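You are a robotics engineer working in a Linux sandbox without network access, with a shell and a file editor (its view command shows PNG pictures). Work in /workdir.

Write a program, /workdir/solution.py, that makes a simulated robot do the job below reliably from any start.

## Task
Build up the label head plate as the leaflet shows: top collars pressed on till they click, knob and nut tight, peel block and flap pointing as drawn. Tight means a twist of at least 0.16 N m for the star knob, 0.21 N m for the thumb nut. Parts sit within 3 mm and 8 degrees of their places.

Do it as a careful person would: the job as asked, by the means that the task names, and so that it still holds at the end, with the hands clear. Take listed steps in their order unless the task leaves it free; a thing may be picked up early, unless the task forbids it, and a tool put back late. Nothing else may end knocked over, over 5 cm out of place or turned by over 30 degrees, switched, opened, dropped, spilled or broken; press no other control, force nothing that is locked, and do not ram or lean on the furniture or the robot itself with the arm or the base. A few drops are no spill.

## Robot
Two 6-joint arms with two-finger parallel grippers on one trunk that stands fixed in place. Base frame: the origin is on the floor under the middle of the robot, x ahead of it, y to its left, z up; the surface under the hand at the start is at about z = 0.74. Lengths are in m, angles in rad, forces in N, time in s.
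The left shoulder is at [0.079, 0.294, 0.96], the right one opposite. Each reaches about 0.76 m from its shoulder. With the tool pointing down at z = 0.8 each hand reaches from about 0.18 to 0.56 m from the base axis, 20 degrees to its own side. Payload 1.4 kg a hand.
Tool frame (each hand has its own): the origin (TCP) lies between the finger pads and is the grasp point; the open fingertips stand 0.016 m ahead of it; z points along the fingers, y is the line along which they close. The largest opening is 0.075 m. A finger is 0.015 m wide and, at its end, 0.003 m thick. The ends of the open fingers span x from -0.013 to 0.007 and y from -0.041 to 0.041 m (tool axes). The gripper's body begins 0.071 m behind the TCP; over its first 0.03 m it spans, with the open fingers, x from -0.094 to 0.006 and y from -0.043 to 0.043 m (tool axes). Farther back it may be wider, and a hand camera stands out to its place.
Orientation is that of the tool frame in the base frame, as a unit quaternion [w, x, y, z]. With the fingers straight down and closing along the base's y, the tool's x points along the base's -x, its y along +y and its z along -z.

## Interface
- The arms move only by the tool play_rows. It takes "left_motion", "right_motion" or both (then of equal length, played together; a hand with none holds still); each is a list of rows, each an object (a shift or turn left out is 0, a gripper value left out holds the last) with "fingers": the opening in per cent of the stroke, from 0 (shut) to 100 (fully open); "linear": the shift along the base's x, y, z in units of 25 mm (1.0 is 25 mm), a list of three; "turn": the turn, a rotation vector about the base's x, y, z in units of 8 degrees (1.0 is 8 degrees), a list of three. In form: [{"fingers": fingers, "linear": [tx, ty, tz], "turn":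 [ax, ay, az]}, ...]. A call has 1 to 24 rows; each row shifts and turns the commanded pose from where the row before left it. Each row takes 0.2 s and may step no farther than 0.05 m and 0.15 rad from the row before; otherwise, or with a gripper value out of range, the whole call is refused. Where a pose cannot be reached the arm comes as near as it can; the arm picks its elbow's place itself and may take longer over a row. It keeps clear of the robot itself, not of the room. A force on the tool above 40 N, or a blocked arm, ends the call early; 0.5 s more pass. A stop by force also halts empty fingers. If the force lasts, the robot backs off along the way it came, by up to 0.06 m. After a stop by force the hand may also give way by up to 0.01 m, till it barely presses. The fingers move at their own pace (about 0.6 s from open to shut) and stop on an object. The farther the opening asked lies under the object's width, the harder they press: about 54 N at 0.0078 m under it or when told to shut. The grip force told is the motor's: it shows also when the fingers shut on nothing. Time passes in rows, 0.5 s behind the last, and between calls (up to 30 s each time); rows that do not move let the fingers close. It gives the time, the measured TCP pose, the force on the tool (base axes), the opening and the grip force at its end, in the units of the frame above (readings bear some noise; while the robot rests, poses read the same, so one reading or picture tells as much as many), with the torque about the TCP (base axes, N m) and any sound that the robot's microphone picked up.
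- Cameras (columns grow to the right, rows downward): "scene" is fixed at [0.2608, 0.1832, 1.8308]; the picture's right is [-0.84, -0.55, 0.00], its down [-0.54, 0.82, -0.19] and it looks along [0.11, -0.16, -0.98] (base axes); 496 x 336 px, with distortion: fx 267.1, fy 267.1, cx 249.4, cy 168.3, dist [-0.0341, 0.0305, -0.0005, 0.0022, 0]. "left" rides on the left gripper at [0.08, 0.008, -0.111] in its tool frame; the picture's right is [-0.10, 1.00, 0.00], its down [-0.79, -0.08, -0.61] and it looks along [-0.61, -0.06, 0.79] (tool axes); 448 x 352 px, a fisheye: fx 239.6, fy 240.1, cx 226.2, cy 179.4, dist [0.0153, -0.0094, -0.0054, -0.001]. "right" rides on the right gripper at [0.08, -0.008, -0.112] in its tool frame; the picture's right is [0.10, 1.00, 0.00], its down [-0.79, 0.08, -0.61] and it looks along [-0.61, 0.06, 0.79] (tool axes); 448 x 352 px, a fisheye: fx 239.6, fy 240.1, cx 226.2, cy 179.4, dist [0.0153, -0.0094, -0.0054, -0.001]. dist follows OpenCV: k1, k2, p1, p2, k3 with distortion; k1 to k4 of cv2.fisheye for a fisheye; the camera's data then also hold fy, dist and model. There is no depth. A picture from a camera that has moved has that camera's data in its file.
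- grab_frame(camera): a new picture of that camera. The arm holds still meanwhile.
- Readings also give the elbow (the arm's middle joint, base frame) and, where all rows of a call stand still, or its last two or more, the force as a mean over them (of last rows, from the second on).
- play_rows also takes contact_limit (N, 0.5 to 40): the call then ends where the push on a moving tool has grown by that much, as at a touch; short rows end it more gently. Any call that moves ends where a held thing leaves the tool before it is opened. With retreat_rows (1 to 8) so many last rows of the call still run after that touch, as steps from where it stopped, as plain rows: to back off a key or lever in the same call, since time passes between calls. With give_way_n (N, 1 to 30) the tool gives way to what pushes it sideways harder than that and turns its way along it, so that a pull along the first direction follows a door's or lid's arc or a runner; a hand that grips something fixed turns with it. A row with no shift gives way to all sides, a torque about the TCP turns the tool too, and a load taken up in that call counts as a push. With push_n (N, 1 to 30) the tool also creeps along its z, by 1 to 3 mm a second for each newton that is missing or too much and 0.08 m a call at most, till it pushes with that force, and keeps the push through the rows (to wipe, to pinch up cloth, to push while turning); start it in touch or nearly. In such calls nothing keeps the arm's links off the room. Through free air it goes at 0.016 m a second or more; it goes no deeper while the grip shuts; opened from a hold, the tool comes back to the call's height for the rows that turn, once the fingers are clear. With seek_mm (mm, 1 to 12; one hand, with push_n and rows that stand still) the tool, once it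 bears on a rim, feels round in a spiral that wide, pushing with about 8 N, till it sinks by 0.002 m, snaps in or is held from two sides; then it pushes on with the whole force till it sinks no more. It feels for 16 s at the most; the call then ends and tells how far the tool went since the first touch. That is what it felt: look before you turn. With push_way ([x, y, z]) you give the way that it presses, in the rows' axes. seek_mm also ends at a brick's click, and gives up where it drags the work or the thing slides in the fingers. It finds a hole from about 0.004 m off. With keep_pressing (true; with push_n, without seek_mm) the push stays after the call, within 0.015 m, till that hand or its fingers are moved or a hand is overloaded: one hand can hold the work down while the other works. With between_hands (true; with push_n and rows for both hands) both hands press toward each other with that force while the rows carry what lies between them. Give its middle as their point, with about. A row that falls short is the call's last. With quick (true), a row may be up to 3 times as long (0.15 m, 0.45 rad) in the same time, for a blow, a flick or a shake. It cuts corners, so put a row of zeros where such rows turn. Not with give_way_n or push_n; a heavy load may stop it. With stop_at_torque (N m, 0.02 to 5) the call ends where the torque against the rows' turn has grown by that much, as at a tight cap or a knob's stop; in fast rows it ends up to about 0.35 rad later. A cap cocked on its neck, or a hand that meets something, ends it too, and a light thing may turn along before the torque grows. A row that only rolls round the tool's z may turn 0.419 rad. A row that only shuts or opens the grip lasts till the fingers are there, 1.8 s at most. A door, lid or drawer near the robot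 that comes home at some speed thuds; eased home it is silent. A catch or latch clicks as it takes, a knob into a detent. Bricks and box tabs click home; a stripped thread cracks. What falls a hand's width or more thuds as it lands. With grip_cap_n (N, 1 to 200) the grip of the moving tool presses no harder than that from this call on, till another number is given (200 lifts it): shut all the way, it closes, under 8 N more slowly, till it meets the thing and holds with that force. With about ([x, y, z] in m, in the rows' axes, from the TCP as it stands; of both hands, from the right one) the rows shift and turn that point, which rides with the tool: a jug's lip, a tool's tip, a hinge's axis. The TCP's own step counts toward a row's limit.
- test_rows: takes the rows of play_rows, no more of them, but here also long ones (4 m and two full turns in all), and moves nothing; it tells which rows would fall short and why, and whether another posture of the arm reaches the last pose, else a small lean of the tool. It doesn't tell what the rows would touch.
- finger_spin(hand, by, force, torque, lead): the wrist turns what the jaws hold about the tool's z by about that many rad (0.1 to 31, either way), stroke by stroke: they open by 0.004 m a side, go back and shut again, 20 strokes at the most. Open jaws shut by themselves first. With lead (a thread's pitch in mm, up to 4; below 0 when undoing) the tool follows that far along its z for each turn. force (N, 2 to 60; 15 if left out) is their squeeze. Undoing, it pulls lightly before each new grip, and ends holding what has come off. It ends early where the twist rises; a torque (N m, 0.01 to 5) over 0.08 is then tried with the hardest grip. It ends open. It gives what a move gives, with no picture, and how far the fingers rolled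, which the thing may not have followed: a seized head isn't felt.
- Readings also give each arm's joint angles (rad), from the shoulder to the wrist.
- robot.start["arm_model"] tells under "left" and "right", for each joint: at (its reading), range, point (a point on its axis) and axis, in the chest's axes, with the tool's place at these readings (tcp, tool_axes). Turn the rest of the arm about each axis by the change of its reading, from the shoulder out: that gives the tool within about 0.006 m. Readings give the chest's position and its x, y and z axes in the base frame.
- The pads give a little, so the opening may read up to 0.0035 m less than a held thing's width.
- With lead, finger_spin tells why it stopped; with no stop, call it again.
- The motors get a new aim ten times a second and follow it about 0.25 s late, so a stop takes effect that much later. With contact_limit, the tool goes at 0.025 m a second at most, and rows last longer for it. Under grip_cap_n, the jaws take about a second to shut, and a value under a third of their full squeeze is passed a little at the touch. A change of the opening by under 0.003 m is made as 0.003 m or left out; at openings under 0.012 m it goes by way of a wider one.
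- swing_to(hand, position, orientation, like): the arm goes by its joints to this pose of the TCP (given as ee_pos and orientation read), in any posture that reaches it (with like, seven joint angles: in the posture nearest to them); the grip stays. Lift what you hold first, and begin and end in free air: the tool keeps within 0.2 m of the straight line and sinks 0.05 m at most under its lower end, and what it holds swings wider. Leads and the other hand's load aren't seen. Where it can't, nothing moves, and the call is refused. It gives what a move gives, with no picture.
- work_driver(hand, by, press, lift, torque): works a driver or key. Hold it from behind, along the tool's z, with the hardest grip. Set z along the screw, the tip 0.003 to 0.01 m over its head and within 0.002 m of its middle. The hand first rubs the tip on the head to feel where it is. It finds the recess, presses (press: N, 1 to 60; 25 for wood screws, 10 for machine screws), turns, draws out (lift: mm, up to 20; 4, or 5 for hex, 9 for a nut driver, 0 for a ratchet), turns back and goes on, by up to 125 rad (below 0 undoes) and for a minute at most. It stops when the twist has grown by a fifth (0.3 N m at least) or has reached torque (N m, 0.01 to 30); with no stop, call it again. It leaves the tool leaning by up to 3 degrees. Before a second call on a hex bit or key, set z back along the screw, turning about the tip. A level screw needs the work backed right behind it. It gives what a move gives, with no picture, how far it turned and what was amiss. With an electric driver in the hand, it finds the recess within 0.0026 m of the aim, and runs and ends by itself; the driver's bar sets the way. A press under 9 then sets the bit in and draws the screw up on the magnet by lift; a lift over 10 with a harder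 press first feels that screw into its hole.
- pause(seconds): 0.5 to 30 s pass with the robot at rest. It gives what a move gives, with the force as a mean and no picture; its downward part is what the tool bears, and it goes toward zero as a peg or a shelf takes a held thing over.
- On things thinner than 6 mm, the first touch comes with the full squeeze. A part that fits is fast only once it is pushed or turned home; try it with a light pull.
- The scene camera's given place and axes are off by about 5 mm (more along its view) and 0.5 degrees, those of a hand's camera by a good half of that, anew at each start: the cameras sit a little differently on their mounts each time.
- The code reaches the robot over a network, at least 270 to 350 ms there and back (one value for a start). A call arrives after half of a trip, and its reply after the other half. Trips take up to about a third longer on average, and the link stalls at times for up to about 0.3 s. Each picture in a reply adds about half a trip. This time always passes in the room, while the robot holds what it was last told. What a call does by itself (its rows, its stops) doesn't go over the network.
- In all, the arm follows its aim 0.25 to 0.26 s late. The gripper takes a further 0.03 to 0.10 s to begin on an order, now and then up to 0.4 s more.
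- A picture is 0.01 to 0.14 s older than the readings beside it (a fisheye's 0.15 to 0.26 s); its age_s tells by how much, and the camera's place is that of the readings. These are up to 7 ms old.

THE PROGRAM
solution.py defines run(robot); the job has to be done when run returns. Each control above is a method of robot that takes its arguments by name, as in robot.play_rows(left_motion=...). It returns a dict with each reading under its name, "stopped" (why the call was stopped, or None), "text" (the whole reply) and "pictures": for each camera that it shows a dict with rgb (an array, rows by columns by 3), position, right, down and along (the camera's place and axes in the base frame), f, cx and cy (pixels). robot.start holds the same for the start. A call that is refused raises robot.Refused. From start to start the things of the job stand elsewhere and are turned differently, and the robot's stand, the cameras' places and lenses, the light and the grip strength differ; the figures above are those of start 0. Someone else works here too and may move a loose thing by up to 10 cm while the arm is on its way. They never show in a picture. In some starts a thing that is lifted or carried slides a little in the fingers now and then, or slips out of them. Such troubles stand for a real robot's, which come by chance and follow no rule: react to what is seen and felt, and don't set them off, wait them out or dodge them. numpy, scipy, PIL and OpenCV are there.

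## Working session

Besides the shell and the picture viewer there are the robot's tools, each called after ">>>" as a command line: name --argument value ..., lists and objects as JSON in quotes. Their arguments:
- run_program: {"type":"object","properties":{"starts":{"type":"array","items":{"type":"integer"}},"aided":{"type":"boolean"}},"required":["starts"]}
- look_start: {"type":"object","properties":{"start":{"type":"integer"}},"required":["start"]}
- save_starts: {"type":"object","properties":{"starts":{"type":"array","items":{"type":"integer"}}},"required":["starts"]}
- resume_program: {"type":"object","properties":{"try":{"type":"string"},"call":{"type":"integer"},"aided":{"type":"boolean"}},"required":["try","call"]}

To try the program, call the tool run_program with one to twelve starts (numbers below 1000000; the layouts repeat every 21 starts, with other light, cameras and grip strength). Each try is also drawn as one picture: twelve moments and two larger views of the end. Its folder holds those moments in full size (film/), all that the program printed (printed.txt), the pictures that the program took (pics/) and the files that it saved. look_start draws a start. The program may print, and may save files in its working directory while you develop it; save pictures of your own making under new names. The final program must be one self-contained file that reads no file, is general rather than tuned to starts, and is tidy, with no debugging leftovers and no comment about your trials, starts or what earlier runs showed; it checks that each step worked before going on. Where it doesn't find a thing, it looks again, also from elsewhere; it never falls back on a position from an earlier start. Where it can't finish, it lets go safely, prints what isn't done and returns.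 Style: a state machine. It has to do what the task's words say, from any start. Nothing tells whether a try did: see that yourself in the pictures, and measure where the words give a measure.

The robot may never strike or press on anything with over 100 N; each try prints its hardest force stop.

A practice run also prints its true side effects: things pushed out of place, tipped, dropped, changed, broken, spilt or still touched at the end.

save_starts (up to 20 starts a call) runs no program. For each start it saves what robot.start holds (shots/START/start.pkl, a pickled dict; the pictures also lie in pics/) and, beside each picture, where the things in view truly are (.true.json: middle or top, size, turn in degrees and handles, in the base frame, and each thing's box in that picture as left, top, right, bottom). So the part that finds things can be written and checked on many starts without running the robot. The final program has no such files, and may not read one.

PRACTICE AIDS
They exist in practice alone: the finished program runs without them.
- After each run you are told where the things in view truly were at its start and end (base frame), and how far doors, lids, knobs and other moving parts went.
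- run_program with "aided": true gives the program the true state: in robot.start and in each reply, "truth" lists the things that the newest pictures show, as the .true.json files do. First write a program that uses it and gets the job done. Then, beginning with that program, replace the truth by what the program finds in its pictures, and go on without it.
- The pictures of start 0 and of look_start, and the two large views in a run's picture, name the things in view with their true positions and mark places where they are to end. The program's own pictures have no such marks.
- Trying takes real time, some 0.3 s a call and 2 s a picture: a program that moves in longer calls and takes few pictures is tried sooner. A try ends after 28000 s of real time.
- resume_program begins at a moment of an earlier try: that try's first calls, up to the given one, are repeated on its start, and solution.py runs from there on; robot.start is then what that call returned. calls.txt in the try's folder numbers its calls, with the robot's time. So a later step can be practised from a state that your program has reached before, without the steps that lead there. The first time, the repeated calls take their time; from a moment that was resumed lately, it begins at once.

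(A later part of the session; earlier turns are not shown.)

```bash
cd /workdir && cat src/40_vision.py src/50_arm.py
```

```text
# ----------------------------------------------------------------------------------------------
# Vision: fitting a shape's edges to a hand camera's picture
# ----------------------------------------------------------------------------------------------

FIT_FLOOR = np.diag(np.square(spread(0.15, 0.3, 0.05, 0.05)))
VIEW_DOUBT = np.diag(np.square(spread(0.8, 0.8, 1, 1)))
SIZE_DOUBT = 0.07
TIPPED = 7 * DEG
PATCH = np.array([[0, 0, 0], [2, 0, 0], [-2, 0, 0], [0, 2, 0], [0, -2, 0]]) * MM
PLATE_CONTRAST = np.array([-0.6, 1.35, -0.4])


def camera_pose(picture):
    axes = np.column_stack([picture["right"], picture["down"], picture["along"]])
    return Pose(Rotation.from_matrix(axes).as_matrix(), picture["position"])


def is_table(colours):
    return (colours @ [-1.0, 2.0, -1.0] > 0.055 * (colours.sum(axis=-1) + 20)) & (colours[..., 1] > colours[..., 0])


class View:
    """One fisheye picture. Points are given in the camera's frame."""

    def __init__(self, arm, picture):
        self.arm = arm
        self.image = np.asarray(picture["rgb"], np.float32)
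        self.focal = np.array([picture["f"], picture["fy"]])
        self.centre = np.array([picture["cx"], picture["cy"]])
        self.warp = np.r_[1.0, picture["dist"]][::-1]
        self.joints, self.gap = arm.joints, arm.gap
        colours = cv2.blur(self.image, (5, 5))[::4, ::4].reshape(-1, 3)
        self.table_colour = np.median(colours[is_table(colours)] if is_table(colours).any() else colours, axis=0)

    @property
    def camera(self):
        """Where the picture was taken, by all that is known now."""
        return self.arm.pose_at(self.joints) @ self.arm.mount.value

    def project(self, points):
        off_axis = np.maximum(np.hypot(points[..., 0], points[..., 1]), 1e-9)
        angle = np.minimum(np.arctan2(off_axis, points[..., 2]), 1.3)
        scale = angle * np.polyval(self.warp, angle ** 2) / off_axis
        return points[..., :2] * scale[..., None] * self.focal + self.centre

    def sample(self, pixels):
        grid = pixels.astype(np.float32).reshape(len(pixels), -1, 2)
        colours = cv2.remap(self.image, grid, None, cv2.INTER_LINEAR, borderMode=cv2.BORDER_REPLICATE)
        return colours.reshape(*pixels.shape[:-1], 3)

    def colour_miss(self, colours, shape):
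        """How unlike the shape's colour the colours are; up to 1 counts as alike."""
        red, green, blue = np.moveaxis(np.log((colours + 5) / (self.table_colour + 5)), -1, 0)
        seen = np.stack([(red + green + blue) / 3, (red - blue) / 2, (2 * green - red - blue) / 4], axis=-1)
        leeway = [0.6, 0.1 + 0.3 * abs(shape.colour[1]), 0.08]
        return np.linalg.norm((seen - shape.colour) / leeway, axis=-1)

    def framed(self, pixels, border=4):
        size = np.array(self.image.shape[1::-1])
        inside = ((pixels > border) & (pixels < size - 1 - border)).all(axis=-1)
        return inside & (np.linalg.norm((pixels - self.centre) / self.focal, axis=-1) < 1.0)

    def shows(self, points, things=(), margin=1.5 * MM):
        """Whether each point is in the picture, with neither the hand nor the things before it."""
        shown = self.framed(self.project(points))
        solids = hand_solids(self.arm.mount.value.inverse(), self.gap)
        to_camera = self.camera.inverse()
        solids += [(solid, pose) for thing in things for pose in [to_camera @ thing.pose]
                   for solid in thing.shape.solids]
        for solid, pose in solids:
            shown &= ~solid.hides(pose.local(np.zeros(3)), pose.local(points), margin)
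        return shown

    def find_edges(self, pixels, normals, soft, reach, contrast):
        """How far along its normal the likeliest edge lies from each pixel, and how strong it is.

        A soft edge may show as a step or as a line."""
        steps = np.arange(-reach - 3, reach + 3.1, 0.5)
        sideways = normals[:, None, None, ::-1] * [1, -1] * np.array([-1.0, 0.0, 1.0])[:, None]
        lines = pixels[:, None, None] + normals[:, None, None] * steps[:, None, None] + sideways
        colours = self.sample(lines).mean(axis=2)
        change = 2 * gaussian_filter1d(colours, 1.5, axis=1, order=1)
        strength = np.linalg.norm(change, axis=2) / math.sqrt(3) if contrast is None else change @ contrast
        if soft.any():
            slope, curve = (gaussian_filter1d(colours[soft], 2.0, axis=1, order=k, truncate=6) for k in (1, 2))
            strength[soft] = 2 * np.sqrt((slope ** 2 + (1.6 * curve) ** 2).mean(axis=2))
        before, middle, after = strength[:, 5:-7], strength[:, 6:-6], strength[:, 7:-5]
        peaks = np.where((middle >= before) & (middle > after), np.maximum(middle, 0), 0)
        best = np.arange(len(pixels)), (np.sqrt(peaks) / (1 + (steps[6:-6] / reach) ** 2)).argmax(axis=1)
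        bend = np.minimum(before[best] - 2 * middle[best] + after[best], -1e-6)
        return steps[6:-6][best[1]] + np.clip(0.25 * (before[best] - after[best]) / bend, -0.5, 0.5), peaks[best]


class Fit:
    """The pose of a shape in the camera's frame that suits both the picture and a prior guess."""

    def __init__(self, view, shape, guess, covariance, reaches, others=(), may_lean=False):
        self.view, self.shape, self.pose = view, shape, guess
        self.turns = np.eye(3) if may_lean or shape is PLATE else np.outer(*[view.camera.R[2]] * 2)
        self.information, self.slope = np.zeros((6, 6)), np.zeros(6)
        self.count, self.share, self.quality, self.surprise = 0, 0.0, 0.0, 0.0
        for reach in reaches:
            if not self._match(reach, others):
                self.quality = 0.0
                return
            for _ in range(3):
                self._weigh(0.12 * reach + 0.05)
                away = guess.twist_to(self.pose)
                goal = covariance @ np.linalg.solve(np.eye(6) + self.information @ covariance,
                                                    self.information @ away - self.slope)
                self.pose = guess.nudged(goal)
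        misses = self._weigh(0.4)
        away = guess.twist_to(self.pose)
        self.surprise = math.sqrt(away @ np.linalg.solve(covariance + self.doubt, away))
        self.quality = np.average(self.strong & (np.abs(misses) < 0.8 + 0.5 * self.soft), weights=1 - 0.6 * self.soft)

    def _match(self, reach, others):
        points, outward, tangents, soft = self.shape.edges(self.pose.local(np.zeros(3)))
        shown = self.view.shows(self.pose.apply(points), others)
        self.expected = shown.sum()
        if self.shape is PLATE and reach < 3 and shown.any():
            within, beyond = (self.view.sample(self.view.project(self.pose.apply(points + side * outward)[:, None] + PATCH))
                              .mean(axis=1) for side in (-7 * MM, 7 * MM))
            shown &= is_table(beyond) & (is_table(within) | ((beyond - within) @ PLATE_CONTRAST > 12))
        self.count, self.share = shown.sum(), shown.mean()
        if self.count < 12:
            return False
        self.points, self.soft = points[shown], soft[shown]
        pixels, beside, ahead = (self.view.project(self.pose.apply(self.points + offset * 0.1 * MM))
                                 for offset in (0, outward[shown], tangents[shown]))
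        self.normals = unit(ahead - pixels)[:, ::-1] * [1, -1]
        self.normals *= np.sign(((beside - pixels) * self.normals).sum(axis=1))[:, None]
        contrast = PLATE_CONTRAST if self.shape is PLATE else None
        offsets, strength = self.view.find_edges(pixels, self.normals, self.soft, reach, contrast)
        self.edges = pixels + self.normals * offsets[:, None]
        self.strong = (strength > 2.0) & self.view.framed(self.edges)
        self.trust = self.strong * strength / (strength + 4.0) * (1 - 0.6 * self.soft)
        return True

    def _weigh(self, scale):
        points = self.pose.apply(self.points)
        misses, *moved = (((self.view.project(points + shift) - self.edges) * self.normals).sum(axis=1)
                          for shift in (0, *np.eye(3) * 1e-5))
        gradient = (np.column_stack(moved) - misses[:, None]) / 1e-5
        rows = np.c_[gradient, np.cross(points - self.pose.p, gradient) @ self.turns]
        weights = self.trust / (scale ** 2 + misses ** 2)
        self.information, self.slope = rows.T @ (rows * weights[:, None]), rows.T @ (misses * weights)
        return misses

    @property
    def doubt(self):
        """The error that more edge points would not lessen, most of it in the distance told by size."""
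        depth = np.r_[self.pose.p * np.linalg.norm(self.pose.p), np.zeros(3)] * SIZE_DOUBT
        return FIT_FLOOR + np.outer(depth, depth) * (self.shape is not PLATE)

    @property
    def colour_miss(self):
        inner = self.pose.apply(0.75 * self.points + 0.25 * self.shape.middle)
        return self.view.colour_miss(np.median(self.view.sample(self.view.project(inner)), axis=0), self.shape)

    @property
    def good(self):
        if self.shape is PLATE:
            return self.quality > 0.86 and self.count > max(25, 0.35 * self.expected)
        return self.quality > 0.5 and self.colour_miss < 1

    @property
    def plausible(self):
        """Good enough for a part that is known to be near: shade or glare may have changed its colour."""
        return self.quality > 0.5 and self.colour_miss < 1.8

    def fuse_into(self, thing):
        arm = self.view.arm
        damping = np.linalg.inv(np.eye(6) + self.information @ self.doubt)
        thing.belief.fuse(lambda: arm.camera.inverse() @ thing.pose, thing.inputs | arm.camera_inputs,
                          self.pose, damping @ self.information, damping @ self.slope)


def fit_near(view, shape, guess, covariance, others=(), may_lean=False):
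    """Fits a shape near a pose in the camera's frame, searching as widely as that pose is unsure."""
    shift, turn = (math.sqrt(np.trace(block)) for block in (covariance[:3, :3], covariance[3:, 3:]))
    blur = (shift + turn * shape.radius / 2) / np.linalg.norm(guess.p) * view.focal[0]
    reaches = [reach for reach in (30, 20, 12, 7, 4) if reach < 2.5 * blur] + [2.5, 2]
    return Fit(view, shape, guess, covariance, reaches, others, may_lean)


def in_camera_axes(view, sigma, frame=None):
    """The covariance of a pose with these standard deviations along a frame's axes, or else the table's."""
    axes = np.kron(np.eye(2), view.camera.R.T @ (frame.pose.R if frame else np.eye(3)))
    return axes @ np.diag(np.square(sigma)) @ axes.T


def fit_thing(view, thing, others=(), slack=np.zeros(6)):
    """Fits a thing where it is believed to be, or as far from there as the slack allows."""
    def relative():
        return view.arm.camera.inverse() @ thing.pose

    covariance = thing.belief.uncertainty(relative, thing.inputs | view.arm.camera_inputs)
    covariance += in_camera_axes(view, slack, thing.parent)
    return fit_near(view, thing.shape, relative(), covariance, others, slack[4] > 0 or thing.pose.lean > TIPPED)


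class Overhead:
    """A picture's edges, redrawn on a level plane and sorted by their direction."""

    DIRECTIONS = 16

    def __init__(self, view, height, pitch, half, contrast=None):
        self.view, self.camera, self.height, self.pitch = view, view.camera, height, pitch
        self.size = 2 * round(half / pitch)
        self.corner = self.camera.p[:2] - half
        cells = np.moveaxis(np.mgrid[:self.size, :self.size], 0, -1)
        points = self.camera.local(self.points(cells.reshape(-1, 2)))
        self.image = cv2.GaussianBlur(view.sample(view.project(points).reshape(cells.shape)), (0, 0), 0.8)
        self.shown = view.shows(points, margin=3 * MM).reshape(self.size, self.size)
        slopes = np.stack(np.gradient(self.image, axis=(0, 1)), axis=-1) * 100 / view.table_colour.mean()
        self.edges = []
        for angle in np.arange(self.DIRECTIONS) * 2 * math.pi / self.DIRECTIONS:
            along, across = (slopes @ direction(angle + turn)[:2] for turn in (0, math.pi / 2))
            if contrast is None:
                strength = (np.linalg.norm(along, axis=-1) - np.linalg.norm(across, axis=-1)) / math.sqrt(3)
            else:
                strength = along @ contrast - np.abs(across @ contrast)
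            strength = np.maximum(cv2.dilate(strength.astype(np.float32), np.ones((3, 3))), 0) ** 2
            self.edges.append(np.where(self.shown, strength / (strength + 6), 0.2).astype(np.float32))

    def points(self, cells):
        return at_height(self.corner + cells * self.pitch, self.height)

    def match(self, shape, pose, reach):
        """How well the shape's edges agree with the picture when it is shifted by up to `reach` cells."""
        eye = self.camera.p
        points, outward, tangents, _ = shape.edges(pose.local(eye))
        chosen = np.linspace(0, len(points) - 1, min(len(points), 48)).astype(int)
        rays = [pose.apply(points[chosen] + offset * MM) - eye for offset in (0, outward[chosen], tangents[chosen])]
        cells, beside, ahead = (((eye + ray * (self.height - eye[2]) / ray[:, 2:])[:, :2] - self.corner) / self.pitch
                                for ray in rays)
        normals = (ahead - cells)[:, ::-1] * [1, -1]
        normals *= np.sign(((beside - cells) * normals).sum(axis=1))[:, None]
        kinds = np.round(np.arctan2(normals[:, 1], normals[:, 0]) / (2 * math.pi) * self.DIRECTIONS).astype(int)
        cells = np.round(cells).astype(int) - reach
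        side = 2 * reach + 1
        if cells.min() < 0 or cells.max() + side > self.size:
            return np.zeros((side, side))
        return sum(self.edges[kind][i:i + side, j:j + side] for kind, (i, j) in zip(kinds, cells)) / len(cells)

    def tiles(self, shape, side, centre, radius):
        """The middles of those squares around the centre in which the shape's colour shows."""
        alike = ((self.view.colour_miss(self.image, shape) < 1) & self.shown).astype(np.float32)
        share = cv2.blur(alike, (round(side / self.pitch),) * 2, borderType=cv2.BORDER_CONSTANT)
        grid = np.mgrid[-8:9, -8:9].reshape(2, -1).T * side
        middles = centre[:2] + grid[np.linalg.norm(grid, axis=1) < radius]
        cells = np.clip((middles - self.corner) / self.pitch, 0, self.size - 1).astype(int)
        return middles[share[cells[:, 0], cells[:, 1]] > 0.01]

    def guesses(self, shape, middles, side, count, attitudes=None):
        """The likeliest poses, with their scores, in the squares with these middles; upright ones by default."""
        if attitudes is None:
            period = math.pi if shape is PLATE else shape.period
            turns = max(1, round(period / max(4 * self.pitch / shape.radius, 6 * DEG)))
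            attitudes = [rotation(UP * yaw) for yaw in np.linspace(0, period, turns, False)]
        reach, found = math.ceil(side / 2 / self.pitch), []
        for middle, attitude in itertools.product(at_height(middles, TRAY_FLOOR), attitudes):
            pose = shape.lying(attitude, middle)
            scores = self.match(shape, pose, reach)
            shift = (np.array(np.unravel_index(scores.argmax(), scores.shape)) - reach) * self.pitch
            found.append((scores.max(), pose.shifted(np.r_[shift, 0])))
        best = []
        for score, pose in sorted(found, key=lambda item: -item[0]):
            if len(best) < count and all(np.linalg.norm(pose.p - other.p) > 6 * self.pitch
                                         or pose.R[:, 2] @ other.R[:, 2] < 0.85 for _, other in best):
                best.append((score, pose))
        return best


def digit_contrast(view, pose):
    """The contrast of the faintest post number that a plate at this pose would show."""
    patch = np.mgrid[-3:4, -3:4].reshape(2, -1).T * 2.0
    patches = [pose.apply(at_height((patch + digit) * MM, 0)) for digit in DIGITS]
    greys = [view.sample(view.project(points)).mean(axis=1) for points in patches if view.shows(points).all()]
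    if len(greys) < 2:
        return 0.0
    return min(np.percentile(grey, 88) - np.percentile(grey, 10) for grey in greys) / view.table_colour.mean()


def sight_plate(view, others=(), expected_yaw=None):
    """Finds the plate anywhere in a picture. Its numbers tell its ends apart, unless its yaw is expected."""
    overhead = Overhead(view, PLATE_TOP, 4 * MM, 0.6, PLATE_CONTRAST)
    camera, half_turn = view.camera, Pose.level(np.zeros(3), math.pi)
    covariance = in_camera_axes(view, spread(8, 2, 0.5, 3) if view.arm.calibrated else spread(8, 10, 3, 3))
    for _, guess in overhead.guesses(PLATE, camera.p[None], 0.5, 3):
        fit = fit_near(view, PLATE, camera.inverse() @ guess.raised(PLATE_TOP - guess.p[2]), covariance, others)
        if fit.quality < 0.88 or fit.share < 0.55 or fit.count < 0.7 * fit.expected:
            continue
        ways = [fit.pose, fit.pose @ half_turn]
        if expected_yaw is None:
            right = [digit_contrast(view, way) > 0.3 for way in ways]
        else:
            right = [abs(wrap((camera @ way).yaw - expected_yaw)) < 60 * DEG for way in ways]
        if sum(right) == 1:
            return fit_near(view, PLATE, ways[right.index(True)], covariance / 9, others)
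    return None


def sight_parts(view, floor_at, centre, radius):
    """Fits of the upright parts around the centre; where several shapes suit one place, the best wins."""
    overhead, camera, rated = Overhead(view, TRAY_FLOOR + 10 * MM, 1.25 * MM, 0.36), view.camera, []
    covariance = in_camera_axes(view, spread(2, 1.5, 0, 5))
    for shape in GRIPS:
        middles = overhead.tiles(shape, 0.06, centre, radius)
        for score, guess in overhead.guesses(shape, middles, 0.06, 8):
            guess = guess.raised(floor_at(view, shape, guess) - TRAY_FLOOR)
            if score > 0.55:
                fit = fit_near(view, shape, camera.inverse() @ guess, covariance)
                if fit.good and fit.share > 0.7 and fit.quality + score > 1.35:
                    rated.append((fit.quality + 0.5 * score - 0.3 * fit.colour_miss, fit))
    fits = []
    for _, fit in sorted(rated, key=lambda item: -item[0]):
        if not any(overlap(fit.shape, camera @ fit.pose, other.shape, camera @ other.pose) for other in fits):
            fits.append(fit)
    return fits


def suspects(view, shape, centre, radius):
    """Rough poses at which the shape may lie around the centre, whichever way up."""
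    overhead = Overhead(view, TRAY_FLOOR + 10 * MM, 1.25 * MM, 0.36)
    middles = overhead.tiles(shape, 0.09, centre, radius)
    return [pose for score, pose in overhead.guesses(shape, middles, 0.09, 40, shape.attitudes()) if score > 0.5]


def fit_across(views, shape, pose, others):
    """Fits a shape, free to lean, to several pictures. Gives a rating of up to 1, and the pose."""
    covariance = np.diag(np.square(spread(5, 7, 9, 6)))
    for _ in range(2):
        ratings = []
        for view in views:
            camera = view.camera
            axes = np.kron(np.eye(2), camera.R)
            fit = fit_near(view, shape, camera.inverse() @ pose, axes.T @ (covariance + VIEW_DOUBT) @ axes, others, True)
            if fit.share > 0.45 and fit.count >= 12:
                ratings.append(fit.quality - 0.3 * max(0.0, fit.colour_miss - 0.7))
                if ratings[0] < 0.5:
                    return 0.0, pose
                information = axes @ np.linalg.solve(np.eye(6) + fit.information @ fit.doubt, fit.information) @ axes.T
                pose = pose.nudged(covariance @ np.linalg.solve(covariance + VIEW_DOUBT, pose.twist_to(camera @ fit.pose)))
                covariance = np.linalg.inv(np.linalg.inv(covariance)
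                                           + np.linalg.solve(np.eye(6) + information @ VIEW_DOUBT, information))
        if len(ratings) < min(2, len(views)):
            return 0.0, pose
        covariance = covariance + VIEW_DOUBT
    return np.mean(ratings), pose


def overlap(shape, pose, other_shape, other_pose):
    """Whether two shapes, seen from above, claim the same place."""
    outline, other = pose.apply(shape.surface)[:, :2], other_pose.apply(other_shape.surface)[:, :2]
    hulls = [cv2.convexHull((points / MM).astype(np.float32)) for points in (outline, other)]
    return cv2.intersectConvexConvex(*hulls)[0] > 0.35 * min(map(cv2.contourArea, hulls))


# ----------------------------------------------------------------------------------------------
# Arms: true poses in, rows out
# ----------------------------------------------------------------------------------------------

STROKE = 0.075
ROW_SHIFT, ROW_TURN = 0.025, 8 * DEG
SETTLING_ROWS = 5
TRUNK_FRONT = 0.165
TRAVEL_HEIGHT = TABLE + 0.13
JOINT_STIFFNESS = np.array([80.0, 80.0, 80.0, 10.0, 10.0, 10.0])
JOINT_OFFSET = np.array([0.6, 0.8, 0.8, 3.0, 3.0, 3.0]) * DEG
JOINT_PLAY = np.array([0.13, 0.1, 0.12, 0.22, 0.16, 0.16]) * DEG


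def eased(course, step=0.028):
    """Poses along course(0..1), one for each row, that start and end gently."""
    samples = [course(share) for share in np.linspace(0, 1, 9)]
    twists = np.array([a.twist_to(b) for a, b in zip(samples, samples[1:])])
    rows = 8 * max(np.linalg.norm(twists[:, :3], axis=1).max() / step,
                   np.linalg.norm(twists[:, 3:], axis=1).max() / 0.085)
    shares = np.linspace(0, 1, math.ceil(rows + min(1.0, 5 * rows) + 1e-6) + 1)[1:]
    return [course(share) for share in shares ** 2 * (3 - 2 * shares)]


def line(start, goal, step=0.028):
    twist = start.twist_to(goal)
    return eased(lambda share: start.nudged(twist * share), step)


class Arm:
    def __init__(self, robot, side, belief):
        self.robot, self.side, self.belief = robot, side, belief
        start = robot.start
        chest = Pose(np.array(start["chest axes"]).T, start["chest position"])
        self.chain = Chain(start["arm_model"][side], chest)
        self.stand = belief.new(Pose.level(np.zeros(3)), spread(14, 6, 0.3, 0))
        self.offsets = belief.new(np.zeros(6), JOINT_OFFSET)
        self.play = belief.new(np.zeros(6), JOINT_PLAY)
        self.joints = self.chain.zero
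        self.inward = -np.sign(self.chain.base[1])
        self.calibrated = self.parked = False
        self.sounds = []
        self._read(start)
        self.aim = self.reading
        self.nominal_mount = self.reading.inverse() @ camera_pose(start["pictures"][side])
        self.mount = belief.new(self.nominal_mount, spread(3, 3, 0.3, 0.3))
        self.inputs = {self.stand, self.offsets, self.play}
        self.camera_inputs = self.inputs | {self.mount}

    def _read(self, reply):
        w, x, y, z = reply[self.side + "_orientation"]
        self._take_reading(Pose(Rotation.from_quat([x, y, z, w]).as_matrix(), reply[self.side + "_ee_pos"]))
        self.gap = reply[self.side + "_finger_gap"]
        self.moment = np.array(reply[self.side + "_moment"])
        self.sounds.append(reply.get("heard", ""))
        return reply

    def _take_reading(self, reading):
        joints, _ = self.chain.solve(reading)
        kept = np.exp(-np.maximum(np.abs(joints - self.joints) / DEG - 0.15, 0.0) / 3)
        self.play.value = self.play.value * kept
        self.belief.fade(self.play, kept, JOINT_PLAY)
        self.reading, self.joints = reading, joints

    @property
    def pose(self):
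        """Where the tool truly is."""
        return self.pose_at(self.joints)

    @property
    def camera(self):
        return self.pose @ self.mount.value

    @property
    def base(self):
        return self.stand.value.apply(self.chain.base) * [1, 1, 0]

    def azimuth(self, point):
        return bearing(point - self.base)

    def radius(self, points):
        return np.linalg.norm((points - self.base)[..., :2], axis=-1)

    def pose_at(self, joints):
        return self.stand.value @ self.chain.forward(joints + self.offsets.value + self.play.value)

    def joints_for(self, pose):
        return self.chain.solve(self.stand.value.inverse() @ pose)[0] - self.offsets.value - self.play.value

    def spare(self, pose):
        """How much farther the arm could stretch at this pose; below 0 if it cannot take it."""
        joints, stretch = self.chain.solve(self.stand.value.inverse() @ pose)
        joints -= self.offsets.value
        if stretch < 0 or self.chain.room(joints) < 3 * DEG:
            return -1.0
        reading = self.chain.forward(joints)
        clear = (reading.apply(PALM.corners)[:, 0].min() > TRUNK_FRONT
                 and reading.apply(HAND_CAMERA.corners)[:, 0].min() > TRUNK_FRONT - 40 * MM)
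        return min(stretch, self.chain.solve(reading)[1]) if clear else -1.0

    def reaches(self, pose):
        return self.spare(pose) > 10 * MM

    def straining(self, pose, force):
        """The pose to aim at so that the soft joints, held at `pose`, push with this force."""
        joints = self.joints_for(pose)
        tool, points, axes = self.chain.frames(joints + self.offsets.value)
        torques = (np.cross(tool.p - points, force) * axes).sum(axis=1)
        return self.pose_at(joints + torques / JOINT_STIFFNESS)

    def look(self):
        """A picture taken after the arm has come to rest."""
        for _ in range(4):
            before = self.reading
            picture = self.robot.grab_frame(camera=self.side)["pictures"][self.side]
            self._take_reading(camera_pose(picture) @ self.nominal_mount.inverse())
            if np.linalg.norm(self.reading.p - before.p) < 0.45 * MM:
                break
        return View(self, picture)

    def call(self, control, **arguments):
        reply = self._read(getattr(self.robot, control)(**arguments))
        self.aim = self.reading
        return reply

    def play_twists(self, twists, gap=None, **options):
        rows = []
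        for twist in twists:
            count = 1 + int(max(np.linalg.norm(twist[:3]) / 0.048, np.linalg.norm(twist[3:]) / 0.145))
            rows += [{"linear": (twist[:3] / count / ROW_SHIFT).tolist(),
                      "turn": (twist[3:] / count / ROW_TURN).tolist()} for _ in range(count)]
        if gap is not None:
            rows[0]["fingers"] = float(np.clip(100 * gap / STROKE, 0, 100))
        for first in range(0, len(rows), 24):
            reply = self.call("play_rows", **{self.side + "_motion": rows[first:first + 24]}, **options)
            if reply["stopped"]:
                break
        return reply

    def follow(self, poses, gap=None, heed=0.6, **options):
        """One row to each of the true poses. The next move makes up for the share `heed` of the miss."""
        aims = [self.aim] + [self.chain.forward(self.joints_for(pose)) for pose in poses]
        reply = self.play_twists([a.twist_to(b) for a, b in zip(aims, aims[1:])], gap, **options)
        if not reply["stopped"]:
            self.aim = aims[-1].nudged(aims[-1].twist_to(self.reading) * heed)
        return reply

    @property
    def target(self):
        """The true pose from which the next rows start."""
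        return self.pose_at(self.chain.solve(self.aim)[0])

    def arc(self, start, goal):
        """A way by the joints that never sinks under the straight one."""
        first, last = self.joints_for(start), self.joints_for(goal)

        def course(share):
            pose = self.pose_at(first + (last - first) * share)
            return pose.raised(max(0.0, start.p[2] + (goal.p[2] - start.p[2]) * share - pose.p[2]))

        return eased(course)

    def slide(self, goal, step=0.028, gap=None, **options):
        return self.follow(line(self.target, goal, step) + [goal] * SETTLING_ROWS, gap, **options)

    def travel(self, goal, gap=None, height=TRAVEL_HEIGHT):
        """Straight up to the given height of the tool, across, and down to the goal."""
        start = self.target
        lifted, above = (pose.raised(max(0.0, height - pose.p[2])) for pose in (start, goal))
        self.parked = False
        way = line(start, lifted) + self.arc(lifted, above) + line(above, goal)
        return self.follow(way + [goal] * SETTLING_ROWS, gap)

    def park(self):
        if not self.parked:
            heading = -self.inward * 65 * DEG
            self.travel(Pose.tool(self.base + 0.28 * direction(heading) + UP * (TABLE + 0.21), heading))
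            self.parked = True

    def relax(self):
        """Stops pushing: aims at where the tool is."""
        if np.linalg.norm(self.target.twist_to(self.pose) / [1, 1, 1, 6, 6, 6]) > 6 * MM:
            self.follow(line(self.target, self.pose, 0.02), heed=0.0)

    def set_gap(self, gap):
        return self.follow([self.target] * 2, gap, heed=0.0)
```

```bash
cd /workdir && cat src/60_bench.py src/70_plan.py
```

```text
# ----------------------------------------------------------------------------------------------
# The bench: where everything is
# ----------------------------------------------------------------------------------------------

SWEET_RAY = np.array([0.0, -0.305, 0.952])
PLATE_SLACK, NUDGE = spread(8, 0, 0, 3), spread(3, 0.5, 0, 6)
SLIPS = [np.array([4 * MM, 0.3 * MM, 5 * MM, 0, 0, 0]), np.array([4 * MM, 0.3 * MM, 5 * MM, 0, 10 * DEG, 4 * DEG])]


class TableMap:
    """Where bare table has been seen."""

    PITCH, CORNER, CELLS = 5 * MM, np.array([0.05, -0.85]), (160, 340)

    def __init__(self):
        self.bare = np.zeros(self.CELLS, bool)
        cells = np.moveaxis(np.indices(self.CELLS), 0, -1).reshape(-1, 2)
        self.points = at_height(self.CORNER + cells * self.PITCH, TABLE)

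    def add(self, view):
        near = np.flatnonzero(np.linalg.norm((self.points - view.camera.p)[:, :2], axis=1) < 0.33)
        points = view.camera.local(self.points[near])
        self.bare.flat[near] |= view.shows(points, margin=4 * MM) & is_table(view.sample(view.project(points)))

    def under(self, plate):
        return (np.abs(plate.local(self.points)[:, :2]) < PLATE.corners.max(axis=0)[:2]).all(axis=1).reshape(self.CELLS)

    def clearances(self, plate):
        """Each cell's signed distance from the table's edge and from what stands there, but for the plate."""
        self.bare |= self.under(plate)
        taken = cv2.morphologyEx(np.uint8(~self.bare), cv2.MORPH_OPEN, np.ones((5, 5), np.uint8))
        outside, inside = (cv2.distanceTransform(cells, cv2.DIST_L2, 5) for cells in (1 - taken, taken))
        return (outside - inside) * self.PITCH

    def depths(self):
        """Each cell's distance from bare table: a tray's rim is where this is small."""
        return cv2.distanceTransform(np.uint8(~self.bare), cv2.DIST_L2, 5) * self.PITCH

    def read(self, grid, points):
        cells = np.clip(np.round((points[..., :2] - self.CORNER) / self.PITCH), 0, np.subtract(self.CELLS, 1))
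        return grid[cells[..., 0].astype(int), cells[..., 1].astype(int)]


class Bench:
    def __init__(self, robot):
        self.belief = Belief()
        self.arms = [Arm(robot, side, self.belief) for side in ("right", "left")]
        self.plate = Thing(PLATE, self.belief)
        self.parts = [Thing(step.shape, self.belief) for step in LEAFLET]
        self.map = TableMap()

    def loose(self, shape=None):
        return [part for part in self.parts if part.found and not part.parent and shape in (None, part.shape)]

    def others(self, thing):
        """The things that may hide this one or be in the way near it."""
        return [other for other in (self.plate, *self.parts) if other.found and other is not thing
                and (PLATE in (thing.shape, other.shape) or np.linalg.norm(other.pose.p - thing.pose.p) < 0.16)]

    def use(self, arm):
        """Gives the arm the room to itself."""
        for other in self.arms:
            if other is not arm:
                other.park()

    def viewpoint(self, arm, point, distance, roll, tilt):
        """A pose from which the camera sees the point well above the fingers, or as nearly so as it can."""
        heading, ray = arm.azimuth(point), arm.mount.value.R @ SWEET_RAY
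        for short in np.arange(0.0, 0.3, 0.03):
            aim = point + direction(heading) * short * np.sign(0.42 - arm.radius(point))
            for lean in (tilt, *np.array([0, 10, -10, 20, 30]) * DEG):
                tool = Pose.tool(np.zeros(3), heading + roll, lean)
                tool = tool.shifted(aim - tool.apply(arm.mount.value.p + ray * distance))
                tool = tool.raised(max(0.0, TRAVEL_HEIGHT - tool.p[2]))
                if arm.reaches(tool):
                    return tool
        return None

    def look_at(self, arm, point, distance=0.3, roll=0.0, tilt=0.0):
        """Takes a picture of the point, if there is a viewpoint, and learns from the plate in it."""
        pose = self.viewpoint(arm, point, distance, roll, tilt)
        if pose is None:
            return None
        self.use(arm)
        arm.travel(pose, None if any(part.parent is arm for part in self.parts) else STROKE)
        return self.observe(arm, self.plate)

    def observe(self, arm, *things):
        """Takes a picture and follows the given things in it. The plate is only sought if it is among them."""
        view = arm.look()
        view.seen = {self.plate: self.follow_plate(view, self.plate in things)}
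        view.seen.update({thing: self.follow_part(view, thing) for thing in things if thing is not self.plate})
        return view

    def follow_plate(self, view, seek):
        """Whether the plate was seen; None if too little of it should show to tell."""
        plate, arm, others = self.plate, view.arm, self.others(self.plate)
        if plate.found and arm.calibrated:
            fit = fit_thing(view, plate, others)
            if fit.expected < 35:
                return None
            if fit.good and fit.surprise < 4.5:
                fit.fuse_into(plate)
                return True
            if not seek:
                return False
            fit = fit_thing(view, plate, others, PLATE_SLACK)
            if fit.good and fit.count > 55:
                plate.loosen(PLATE_SLACK)
                fit.fuse_into(plate)
                return True
        fit = sight_plate(view, [], plate.pose.yaw if plate.found else None)
        if not fit:
            return False
        if arm.calibrated or not plate.found:
            seen = view.camera @ fit.pose
            plate.put(Pose.level([*seen.p[:2], PLATE_TOP], seen.yaw), spread(50, 0.5, 0.1, 20))
        fit.fuse_into(plate)
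        arm.calibrated = True
        return True

    def follow_part(self, view, part):
        """Whether the part was seen where it is believed to be; None if too little of it should show."""
        others, held = self.others(part), isinstance(part.parent, Arm)
        fit, slack = fit_thing(view, part, others), np.zeros(6)
        if fit.share < 0.25 or fit.count < 12:
            return None
        for wider in SLIPS if held else [NUDGE]:
            if fit.quality < 0.8 or fit.surprise > 4:
                moved = fit_thing(view, part, others, wider)
                if moved.plausible and moved.quality > fit.quality + (0.15 if fit.surprise < 4 else -0.05):
                    fit, slack = moved, wider
        if fit.plausible:
            part.loosen(slack)
            fit.fuse_into(part)
        return fit.plausible

    def sits(self, view, part, step):
        """Whether the picture shows the part at the place of the step, all the way down."""
        seated, others = part.variable.value, self.others(part)
        turns = np.arange(0, part.shape.period, 12 * DEG) if step.any_yaw and part.shape.period else [0.0]

        def fit_turned(turn):
            part.put(seated @ Pose.level(np.zeros(3), turn), spread(0.3, 4, 0, 4 * bool(part.shape.period)), self.plate)
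            return fit_thing(view, part, others)

        fit = fit_turned(max(turns, key=lambda turn: fit_turned(turn).quality))
        shown = fit.plausible and fit.share > 0.4
        if shown:
            fit.fuse_into(part)
        miss = seated.twist_to(part.variable.value)
        part.put(Pose.level(seated.p, part.variable.value.yaw), np.zeros(6), self.plate)
        return shown and abs(miss[2]) < 3 * MM and (step.any_yaw or abs(miss[5]) < 8 * DEG)

    def floor_at(self, view, shape, pose):
        """The height of what a part at this place stands on."""
        middle = pose.apply(shape.middle)
        if self.plate.found and PLATE.prisms[0].distance(self.plate.pose.local(middle) * [1, 1, 0] - UP * MM) < 0:
            return PLATE_TOP
        around = view.camera.local(pose.apply(at_height(1.4 * shape.surface[::3] - 0.4 * shape.middle, 0)))
        return TABLE if is_table(view.sample(view.project(around))).mean() > 0.4 else TRAY_FLOOR

    def take_stock(self, view, centre, radius):
        """Learns which loose parts stand around the centre, and forgets those that are gone."""
        self.map.add(view)
        camera = view.camera
        fits = [fit for fit in sight_parts(view, self.floor_at, centre, radius)
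                if min(arm.radius((camera @ fit.pose).p) for arm in self.arms) < 0.68
                and not any(overlap(fit.shape, camera @ fit.pose, part.shape, part.pose)
                            for part in self.parts if part.found and part.parent)]
        for part in self.loose():
            if any(overlap(fit.shape, camera @ fit.pose, part.shape, part.pose) for fit in fits):
                part.found = False
            elif np.linalg.norm((part.pose.p - centre)[:2]) < radius:
                fit = fit_thing(view, part, self.others(part), spread(2, 1, 0, 3))
                part.found = fit.share < 0.7 or fit.plausible
        for fit in fits:
            seen = camera @ fit.pose
            spare = [part for part in self.parts if part.shape is fit.shape and not part.found]
            if spare:
                floor = self.floor_at(view, fit.shape, seen)
                spare[0].put(Pose.level([*seen.p[:2], floor], seen.yaw),
                             spread(10, 0.4, 0.1, 10 if fit.shape.period else 0))
                if view.joints is view.arm.joints:
                    fit.fuse_into(spare[0])
                else:
                    spare[0].constrain(spare[0].pose, spread(3, 1, 1, 3))

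    def strays(self, views, shape, centre, radius):
        """Ratings and poses, the best first, of what may be a part of this shape that is not accounted for."""
        known = [thing for thing in (self.plate, *self.parts) if thing.found]

        def unclaimed(pose):
            core = pose.apply(shape.middle + 0.5 * (shape.surface[::3] - shape.middle))
            inside = [solid.distance(thing.pose.local(core)) < 0 for thing in known for solid in thing.shape.solids]
            return np.any(inside, axis=0).mean() < 0.3

        rated = []
        for first in range(min(2, len(views))):
            for guess in filter(unclaimed, suspects(views[first], shape, centre, radius)):
                near = [thing for thing in known if thing is self.plate or np.linalg.norm(thing.pose.p - guess.p) < 0.1]
                rated.append(fit_across(views[first:] + views[:first], shape, guess, near))
        return sorted(((rating, pose) for rating, pose in rated if rating > 0.5 and unclaimed(pose)
                       and TABLE - 5 * MM < shape.underside(pose) < PLATE_TOP + 55 * MM), key=lambda item: -item[0])

    def obstacles(self, point, without=None):
        """Points on the things that rise above this point nearby."""
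        things = [thing for thing in (self.plate, *self.parts)
                  if thing.found and thing is not without and not isinstance(thing.parent, Arm)]
        points = np.vstack([thing.pose.apply(thing.shape.surface) for thing in things])
        return points[(np.linalg.norm((points - point)[:, :2], axis=1) < 0.17) & (points[:, 2] > point[2] + 2 * MM)]


# ----------------------------------------------------------------------------------------------
# Planning: grasps, placings, and where to pull the plate
# ----------------------------------------------------------------------------------------------

PICK_ROOM, RELEASE_ROOM = 22 * MM, 12 * MM
APPROACH = 55 * MM
TILTS = np.array([0, 8, 16, 22, 28, 33, 38]) * DEG
EASY_REACH = 0.44
HANDLES = np.array([*((*post, 30) for post in POSTS), (*PIN, 15)]) * MM
GYRATION = 0.1


def crowding(tool, gap, obstacles):
    """The cost of the hand's nearness to other things; infinite if it would touch them."""
    solids = hand_solids(tool, gap) + [(HAND_CAMERA, tool)]
    room = min(solid.distance(pose.local(obstacles)).min(initial=1.0) for solid, pose in solids)
    room = min(room, tool.apply(HAND_CAMERA.corners)[:, 2].min() - PLATE_TOP)
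    return math.inf if room < 2 * MM else max(0.0, 2 - room / (5 * MM))


def swing_of(arm, tool):
    """How far the hand is turned from the arm's plane, counter-clockwise."""
    return wrap(bearing(tool.R[:, 1]) - math.pi / 2 - arm.azimuth(tool.p))


def awkwardness(arm, tool):
    return (swing_of(arm, tool) / (60 * DEG)) ** 2 + math.acos(min(1.0, -tool.R[2, 2])) / (15 * DEG)


def overreach(arm, low, high):
    """The cost of working with a nearly straight arm, whose force readings and aim are poor."""
    spare = min(arm.spare(low), arm.spare(high))
    return math.inf if spare < 0 else max(0.0, 2 - spare / (16 * MM)) ** 2


class Grasp:
    """One way for an arm to take a part: the heading is relative to the part, if its shape asks for that."""

    def __init__(self, arm, part, heading, tilt):
        self.arm, self.part, self.heading, self.tilt = arm, part, heading, tilt
        self.grip, self.origin = GRIPS[part.shape], part.pose
        self.opening = min(STROKE, self.grip.width + PICK_ROOM)

    def tool_at(self, pose):
        heading = self.heading + (0.0 if self.grip.headings is None else pose.yaw)
        return grip_at(pose.apply(self.grip.point), heading, self.tilt)

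    @property
    def tool(self):
        return self.tool_at(self.part.pose)


def grasps(bench, part, pose):
    """The grasps that are in reach and clear with the part at this pose, with their costs, cheapest first."""
    grip, options = GRIPS[part.shape], []
    obstacles, depths = bench.obstacles(pose.p, part), bench.map.depths()
    for arm in bench.arms:
        headings = grip.headings
        if headings is None:
            headings = arm.azimuth(pose.p) + np.arange(-90, 91, 15) * DEG
        options += [Grasp(arm, part, heading, tilt) for heading in headings for tilt in TILTS
                    if arm.calibrated and arm.radius(pose.p) < 0.7]
    rated = []
    for grasp in options:
        tool = grasp.tool_at(pose)
        cost = overreach(grasp.arm, tool, tool.raised(APPROACH)) / 2
        if cost < math.inf:
            tips = tool.apply([PAD + [0, side * (grasp.opening / 2 + 2 * MM), 0] for side in (-1, 1)])
            on_rim = abs(pose.p[2] - TRAY_FLOOR) < 2 * MM and bench.map.read(depths, tips).min() < 12 * MM
            cost += awkwardness(grasp.arm, tool) + crowding(tool, grasp.opening, obstacles) + 2 * on_rim
            rated.append((cost, grasp))
    return sorted((item for item in rated if item[0] < math.inf), key=lambda item: item[0])


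def best_placing(bench, arm, part, hold, step):
    """The cost and the yaw of the best way to fit the part, held as `hold` in the tool's frame."""
    plate = bench.plate.pose
    obstacles = bench.obstacles(plate.apply(step.place + UP * step.seat), part)
    tools = [(plate @ step.on_plate(step.rest, yaw) @ hold.inverse(), yaw) for yaw in step.yaws]
    best = math.inf, None
    for cost, tool, yaw in sorted(((awkwardness(arm, tool), tool, yaw) for tool, yaw in tools), key=lambda item: item[0]):
        if cost < best[0]:
            cost += 1.5 * overreach(arm, tool, tool.raised(hover_height(step) - step.rest))
        if cost < best[0]:
            cost += crowding(tool, GRIPS[part.shape].width + RELEASE_ROOM, obstacles)
            best = min(best, (cost, yaw), key=lambda item: item[0])
    return best


def hover_height(step):
    return max(step.entries[0] + 20 * MM, 70 * MM)


def best_grasp(bench, part, pose, step, shunned=()):
    """The cost of the best grasp with which the part goes straight to its place, and that grasp."""
    best = math.inf, None
    for cost, grasp in grasps(bench, part, pose):
        cost += 1.5 * sum(abs(wrap(grasp.heading - heading, math.pi)) < 25 * DEG for heading in shunned)
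        if cost < best[0] and grasp.arm.radius(bench.plate.pose.apply(step.place)) < 0.62:
            cost += best_placing(bench, grasp.arm, part, grasp.tool_at(pose).inverse() @ pose, step)[0]
            best = min(best, (cost, grasp), key=lambda item: item[0])
    return best


def resting_pose(bench, arm, part, step):
    """A pose on the bare table at which the arm can leave the held part for a better grasp."""
    points = bench.map.points.reshape(*TableMap.CELLS, 3)[::5, ::5].reshape(-1, 3)
    room = np.minimum(bench.map.read(bench.map.clearances(bench.plate.pose), points),
                      PLATE.prisms[0].distance(at_height(bench.plate.pose.local(points), -MM)))
    for other in bench.loose():
        room = np.minimum(room, np.linalg.norm(points - other.pose.apply(other.shape.middle), axis=1) - other.shape.radius)
    goal = bench.plate.pose.apply(step.place)
    fitter = min(bench.arms, key=lambda each: each.radius(goal))
    points = points[(room > np.linalg.norm(part.shape.corners - part.shape.middle, axis=1).max() + 20 * MM)
                    & (points[:, 0] > 0.24) & (arm.radius(points) < 0.56) & (fitter.radius(points) < 0.56)]
    cost = np.abs(fitter.radius(points) - 0.36) + np.abs(arm.radius(points) - 0.4) + 0.2 * np.linalg.norm(points - goal, axis=1)
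    hold, best = part.variable.value, (math.inf, None)
    for point in points[np.argsort(cost)][:60:3]:
        poses = [Pose.level(point - rotation(UP * yaw) @ part.shape.middle * [1, 1, 0], yaw)
                 for yaw in np.arange(0, 360, 30) * DEG]
        poses = [pose for pose in poses for tool in [pose @ hold.inverse()]
                 if overreach(arm, tool, tool.raised(APPROACH)) < 2
                 and crowding(tool, GRIPS[part.shape].width + RELEASE_ROOM, bench.obstacles(point)) < math.inf]
        poses.sort(key=lambda pose: awkwardness(arm, pose @ hold.inverse()))
        for pose in poses[:1 if GRIPS[part.shape].headings is None else None]:
            cost = best_grasp(bench, part, pose, step)[0] + awkwardness(arm, pose @ hold.inverse()) / 2
            best = min(best, (cost, pose), key=lambda item: item[0])
        if best[1]:
            break
    return best[1]


def placed(states, points):
    """Points of the plate's frame on the table, for plate states (x, y, yaw) of any batch shape."""
    turn = np.exp(1j * states[..., 2:])
    flat = states[..., :1] + 1j * states[..., 1:2] + turn * (points[:, 0] + 1j * points[:, 1])
    return np.stack([flat.real, flat.imag, np.zeros(flat.shape)], axis=-1)


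def pulled(states, handle, shifts):
    """The plate's states after its handle is shifted a little; friction makes its middle trail behind."""
    before = placed(states, handle[None])[..., 0, :2]
    lever = before - states[..., :2]
    turn = (lever[..., 0] * shifts[..., 1] - lever[..., 1] * shifts[..., 0]) / (GYRATION ** 2 + handle @ handle)
    turned = np.concatenate([np.zeros(shifts.shape), (states[..., 2] + turn)[..., None]], axis=-1)
    turned[..., :2] = before + shifts - placed(turned, handle[None])[..., 0, :2]
    return turned


def toil(bench, steps, states):
    """How hard the steps are with the plate in each of these states."""
    total = 0.0
    for step in steps:
        places = placed(states, (step.place + GRIPS[step.shape].point * (not step.any_yaw))[None])[..., 0, :]
        parts = bench.loose(step.shape)
        strict = step.twist or step.shape in (PEEL_BLOCK, FLAP)
        costs = []
        for arm in bench.arms:
            stretch = np.maximum(arm.radius(places) - EASY_REACH + 0.02 * bool(step.twist), 0.0)
            fetching = np.mean([np.clip(15 * (arm.radius(part.pose.p) - 0.53), 0, 2) for part in parts] or [0])
            costs.append(stretch * (100 if strict else 6) + np.maximum(stretch - 0.09, 0.0) * 100 + fetching)
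        total = total + np.min(costs, axis=0) + 100 * np.maximum((0.29 if strict else 0.275) - places[..., 0], 0.0)
    return total


def plate_state(bench):
    return np.array([*bench.plate.pose.p[:2], bench.plate.pose.yaw])


class Leeway:
    """The room that the plate has on the table."""

    OUTLINE = np.r_[PLATE.prisms[0].rim[::5], PLATE.prisms[0].top]

    def __init__(self, bench):
        self.map, self.grid = bench.map, bench.map.clearances(bench.plate.pose)
        for part in bench.loose():
            away = np.linalg.norm((self.map.points - part.pose.p)[:, :2], axis=1) - part.shape.radius
            self.grid = np.minimum(self.grid, away.reshape(TableMap.CELLS))
        self.at_first = self.map.read(self.grid, placed(plate_state(bench), self.OUTLINE))

    def room(self, states):
        """The least clearance in each state; a point that is tight from the first only counts if it gets tighter."""
        room = self.map.read(self.grid, placed(states, self.OUTLINE))
        return np.where(room < self.at_first - 4 * MM, room, np.inf).min(axis=-1)


def best_pull(bench, steps, last):
    """The arm, handle and shift of a pull that is worth its while, alone or with one more after it; or None."""
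    start, leeway = plate_state(bench)[None], Leeway(bench)
    handles = HANDLES if any(step.shape is PEEL_BLOCK for step in steps) else HANDLES[:len(POSTS)]
    ways = np.array([direction(angle)[:2] for angle in np.arange(0, 360, 15) * DEG]) * 0.015

    def pulls(states):
        """All clear straight pulls from the states: origin, arm, handle, shift, effort and the new state."""
        for (side, arm), (number, handle) in itertools.product(enumerate(bench.arms), enumerate(handles[:, :2])):
            now, shifts = np.repeat(states, len(ways), axis=0), np.tile(ways, (len(states), 1))
            origins, room = np.repeat(np.arange(len(states)), len(ways)), np.full(len(now), 30 * MM)
            for count in range(1, 25):
                grip = placed(now, handle[None])[:, 0]
                now = pulled(now, handle, shifts)
                room = np.minimum(room, leeway.room(now))
                clear = (room > 7 * MM) & (arm.radius(grip) < 0.56) & (grip[:, 0] > 0.26)
                now, shifts, origins, room = now[clear], shifts[clear], origins[clear], room[clear]
                if count % 2 == 0:
                    effort = 1 + 0.03 * count + (30 * MM - room) / (15 * MM)
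                    yield np.c_[origins, np.full((len(now), 2), [side, number]), shifts * count, effort, now]

    first = np.vstack(list(pulls(start)))
    if not len(first):
        return None
    costs = first[:, 5] + toil(bench, steps, first[:, 6:])
    first, costs = first[np.argsort(first[:, 5])], costs[np.argsort(first[:, 5])]
    _, distinct = np.unique(np.round(first[:, 6:] / [0.025, 0.025, 0.15]), axis=0, return_index=True)
    second = np.vstack(list(pulls(first[distinct, 6:])))
    origins = distinct[second[:, 0].astype(int)]
    if not last:
        np.minimum.at(costs, origins, first[origins, 5] + 0.5 + second[:, 5] + toil(bench, steps, second[:, 6:]))
    if costs.min() > toil(bench, steps, start)[0] - 0.5:
        return None
    _, side, number, *shift = first[costs.argmin(), :5]
    return bench.arms[int(side)], handles[int(number)], np.array([*shift, 0.0])
```

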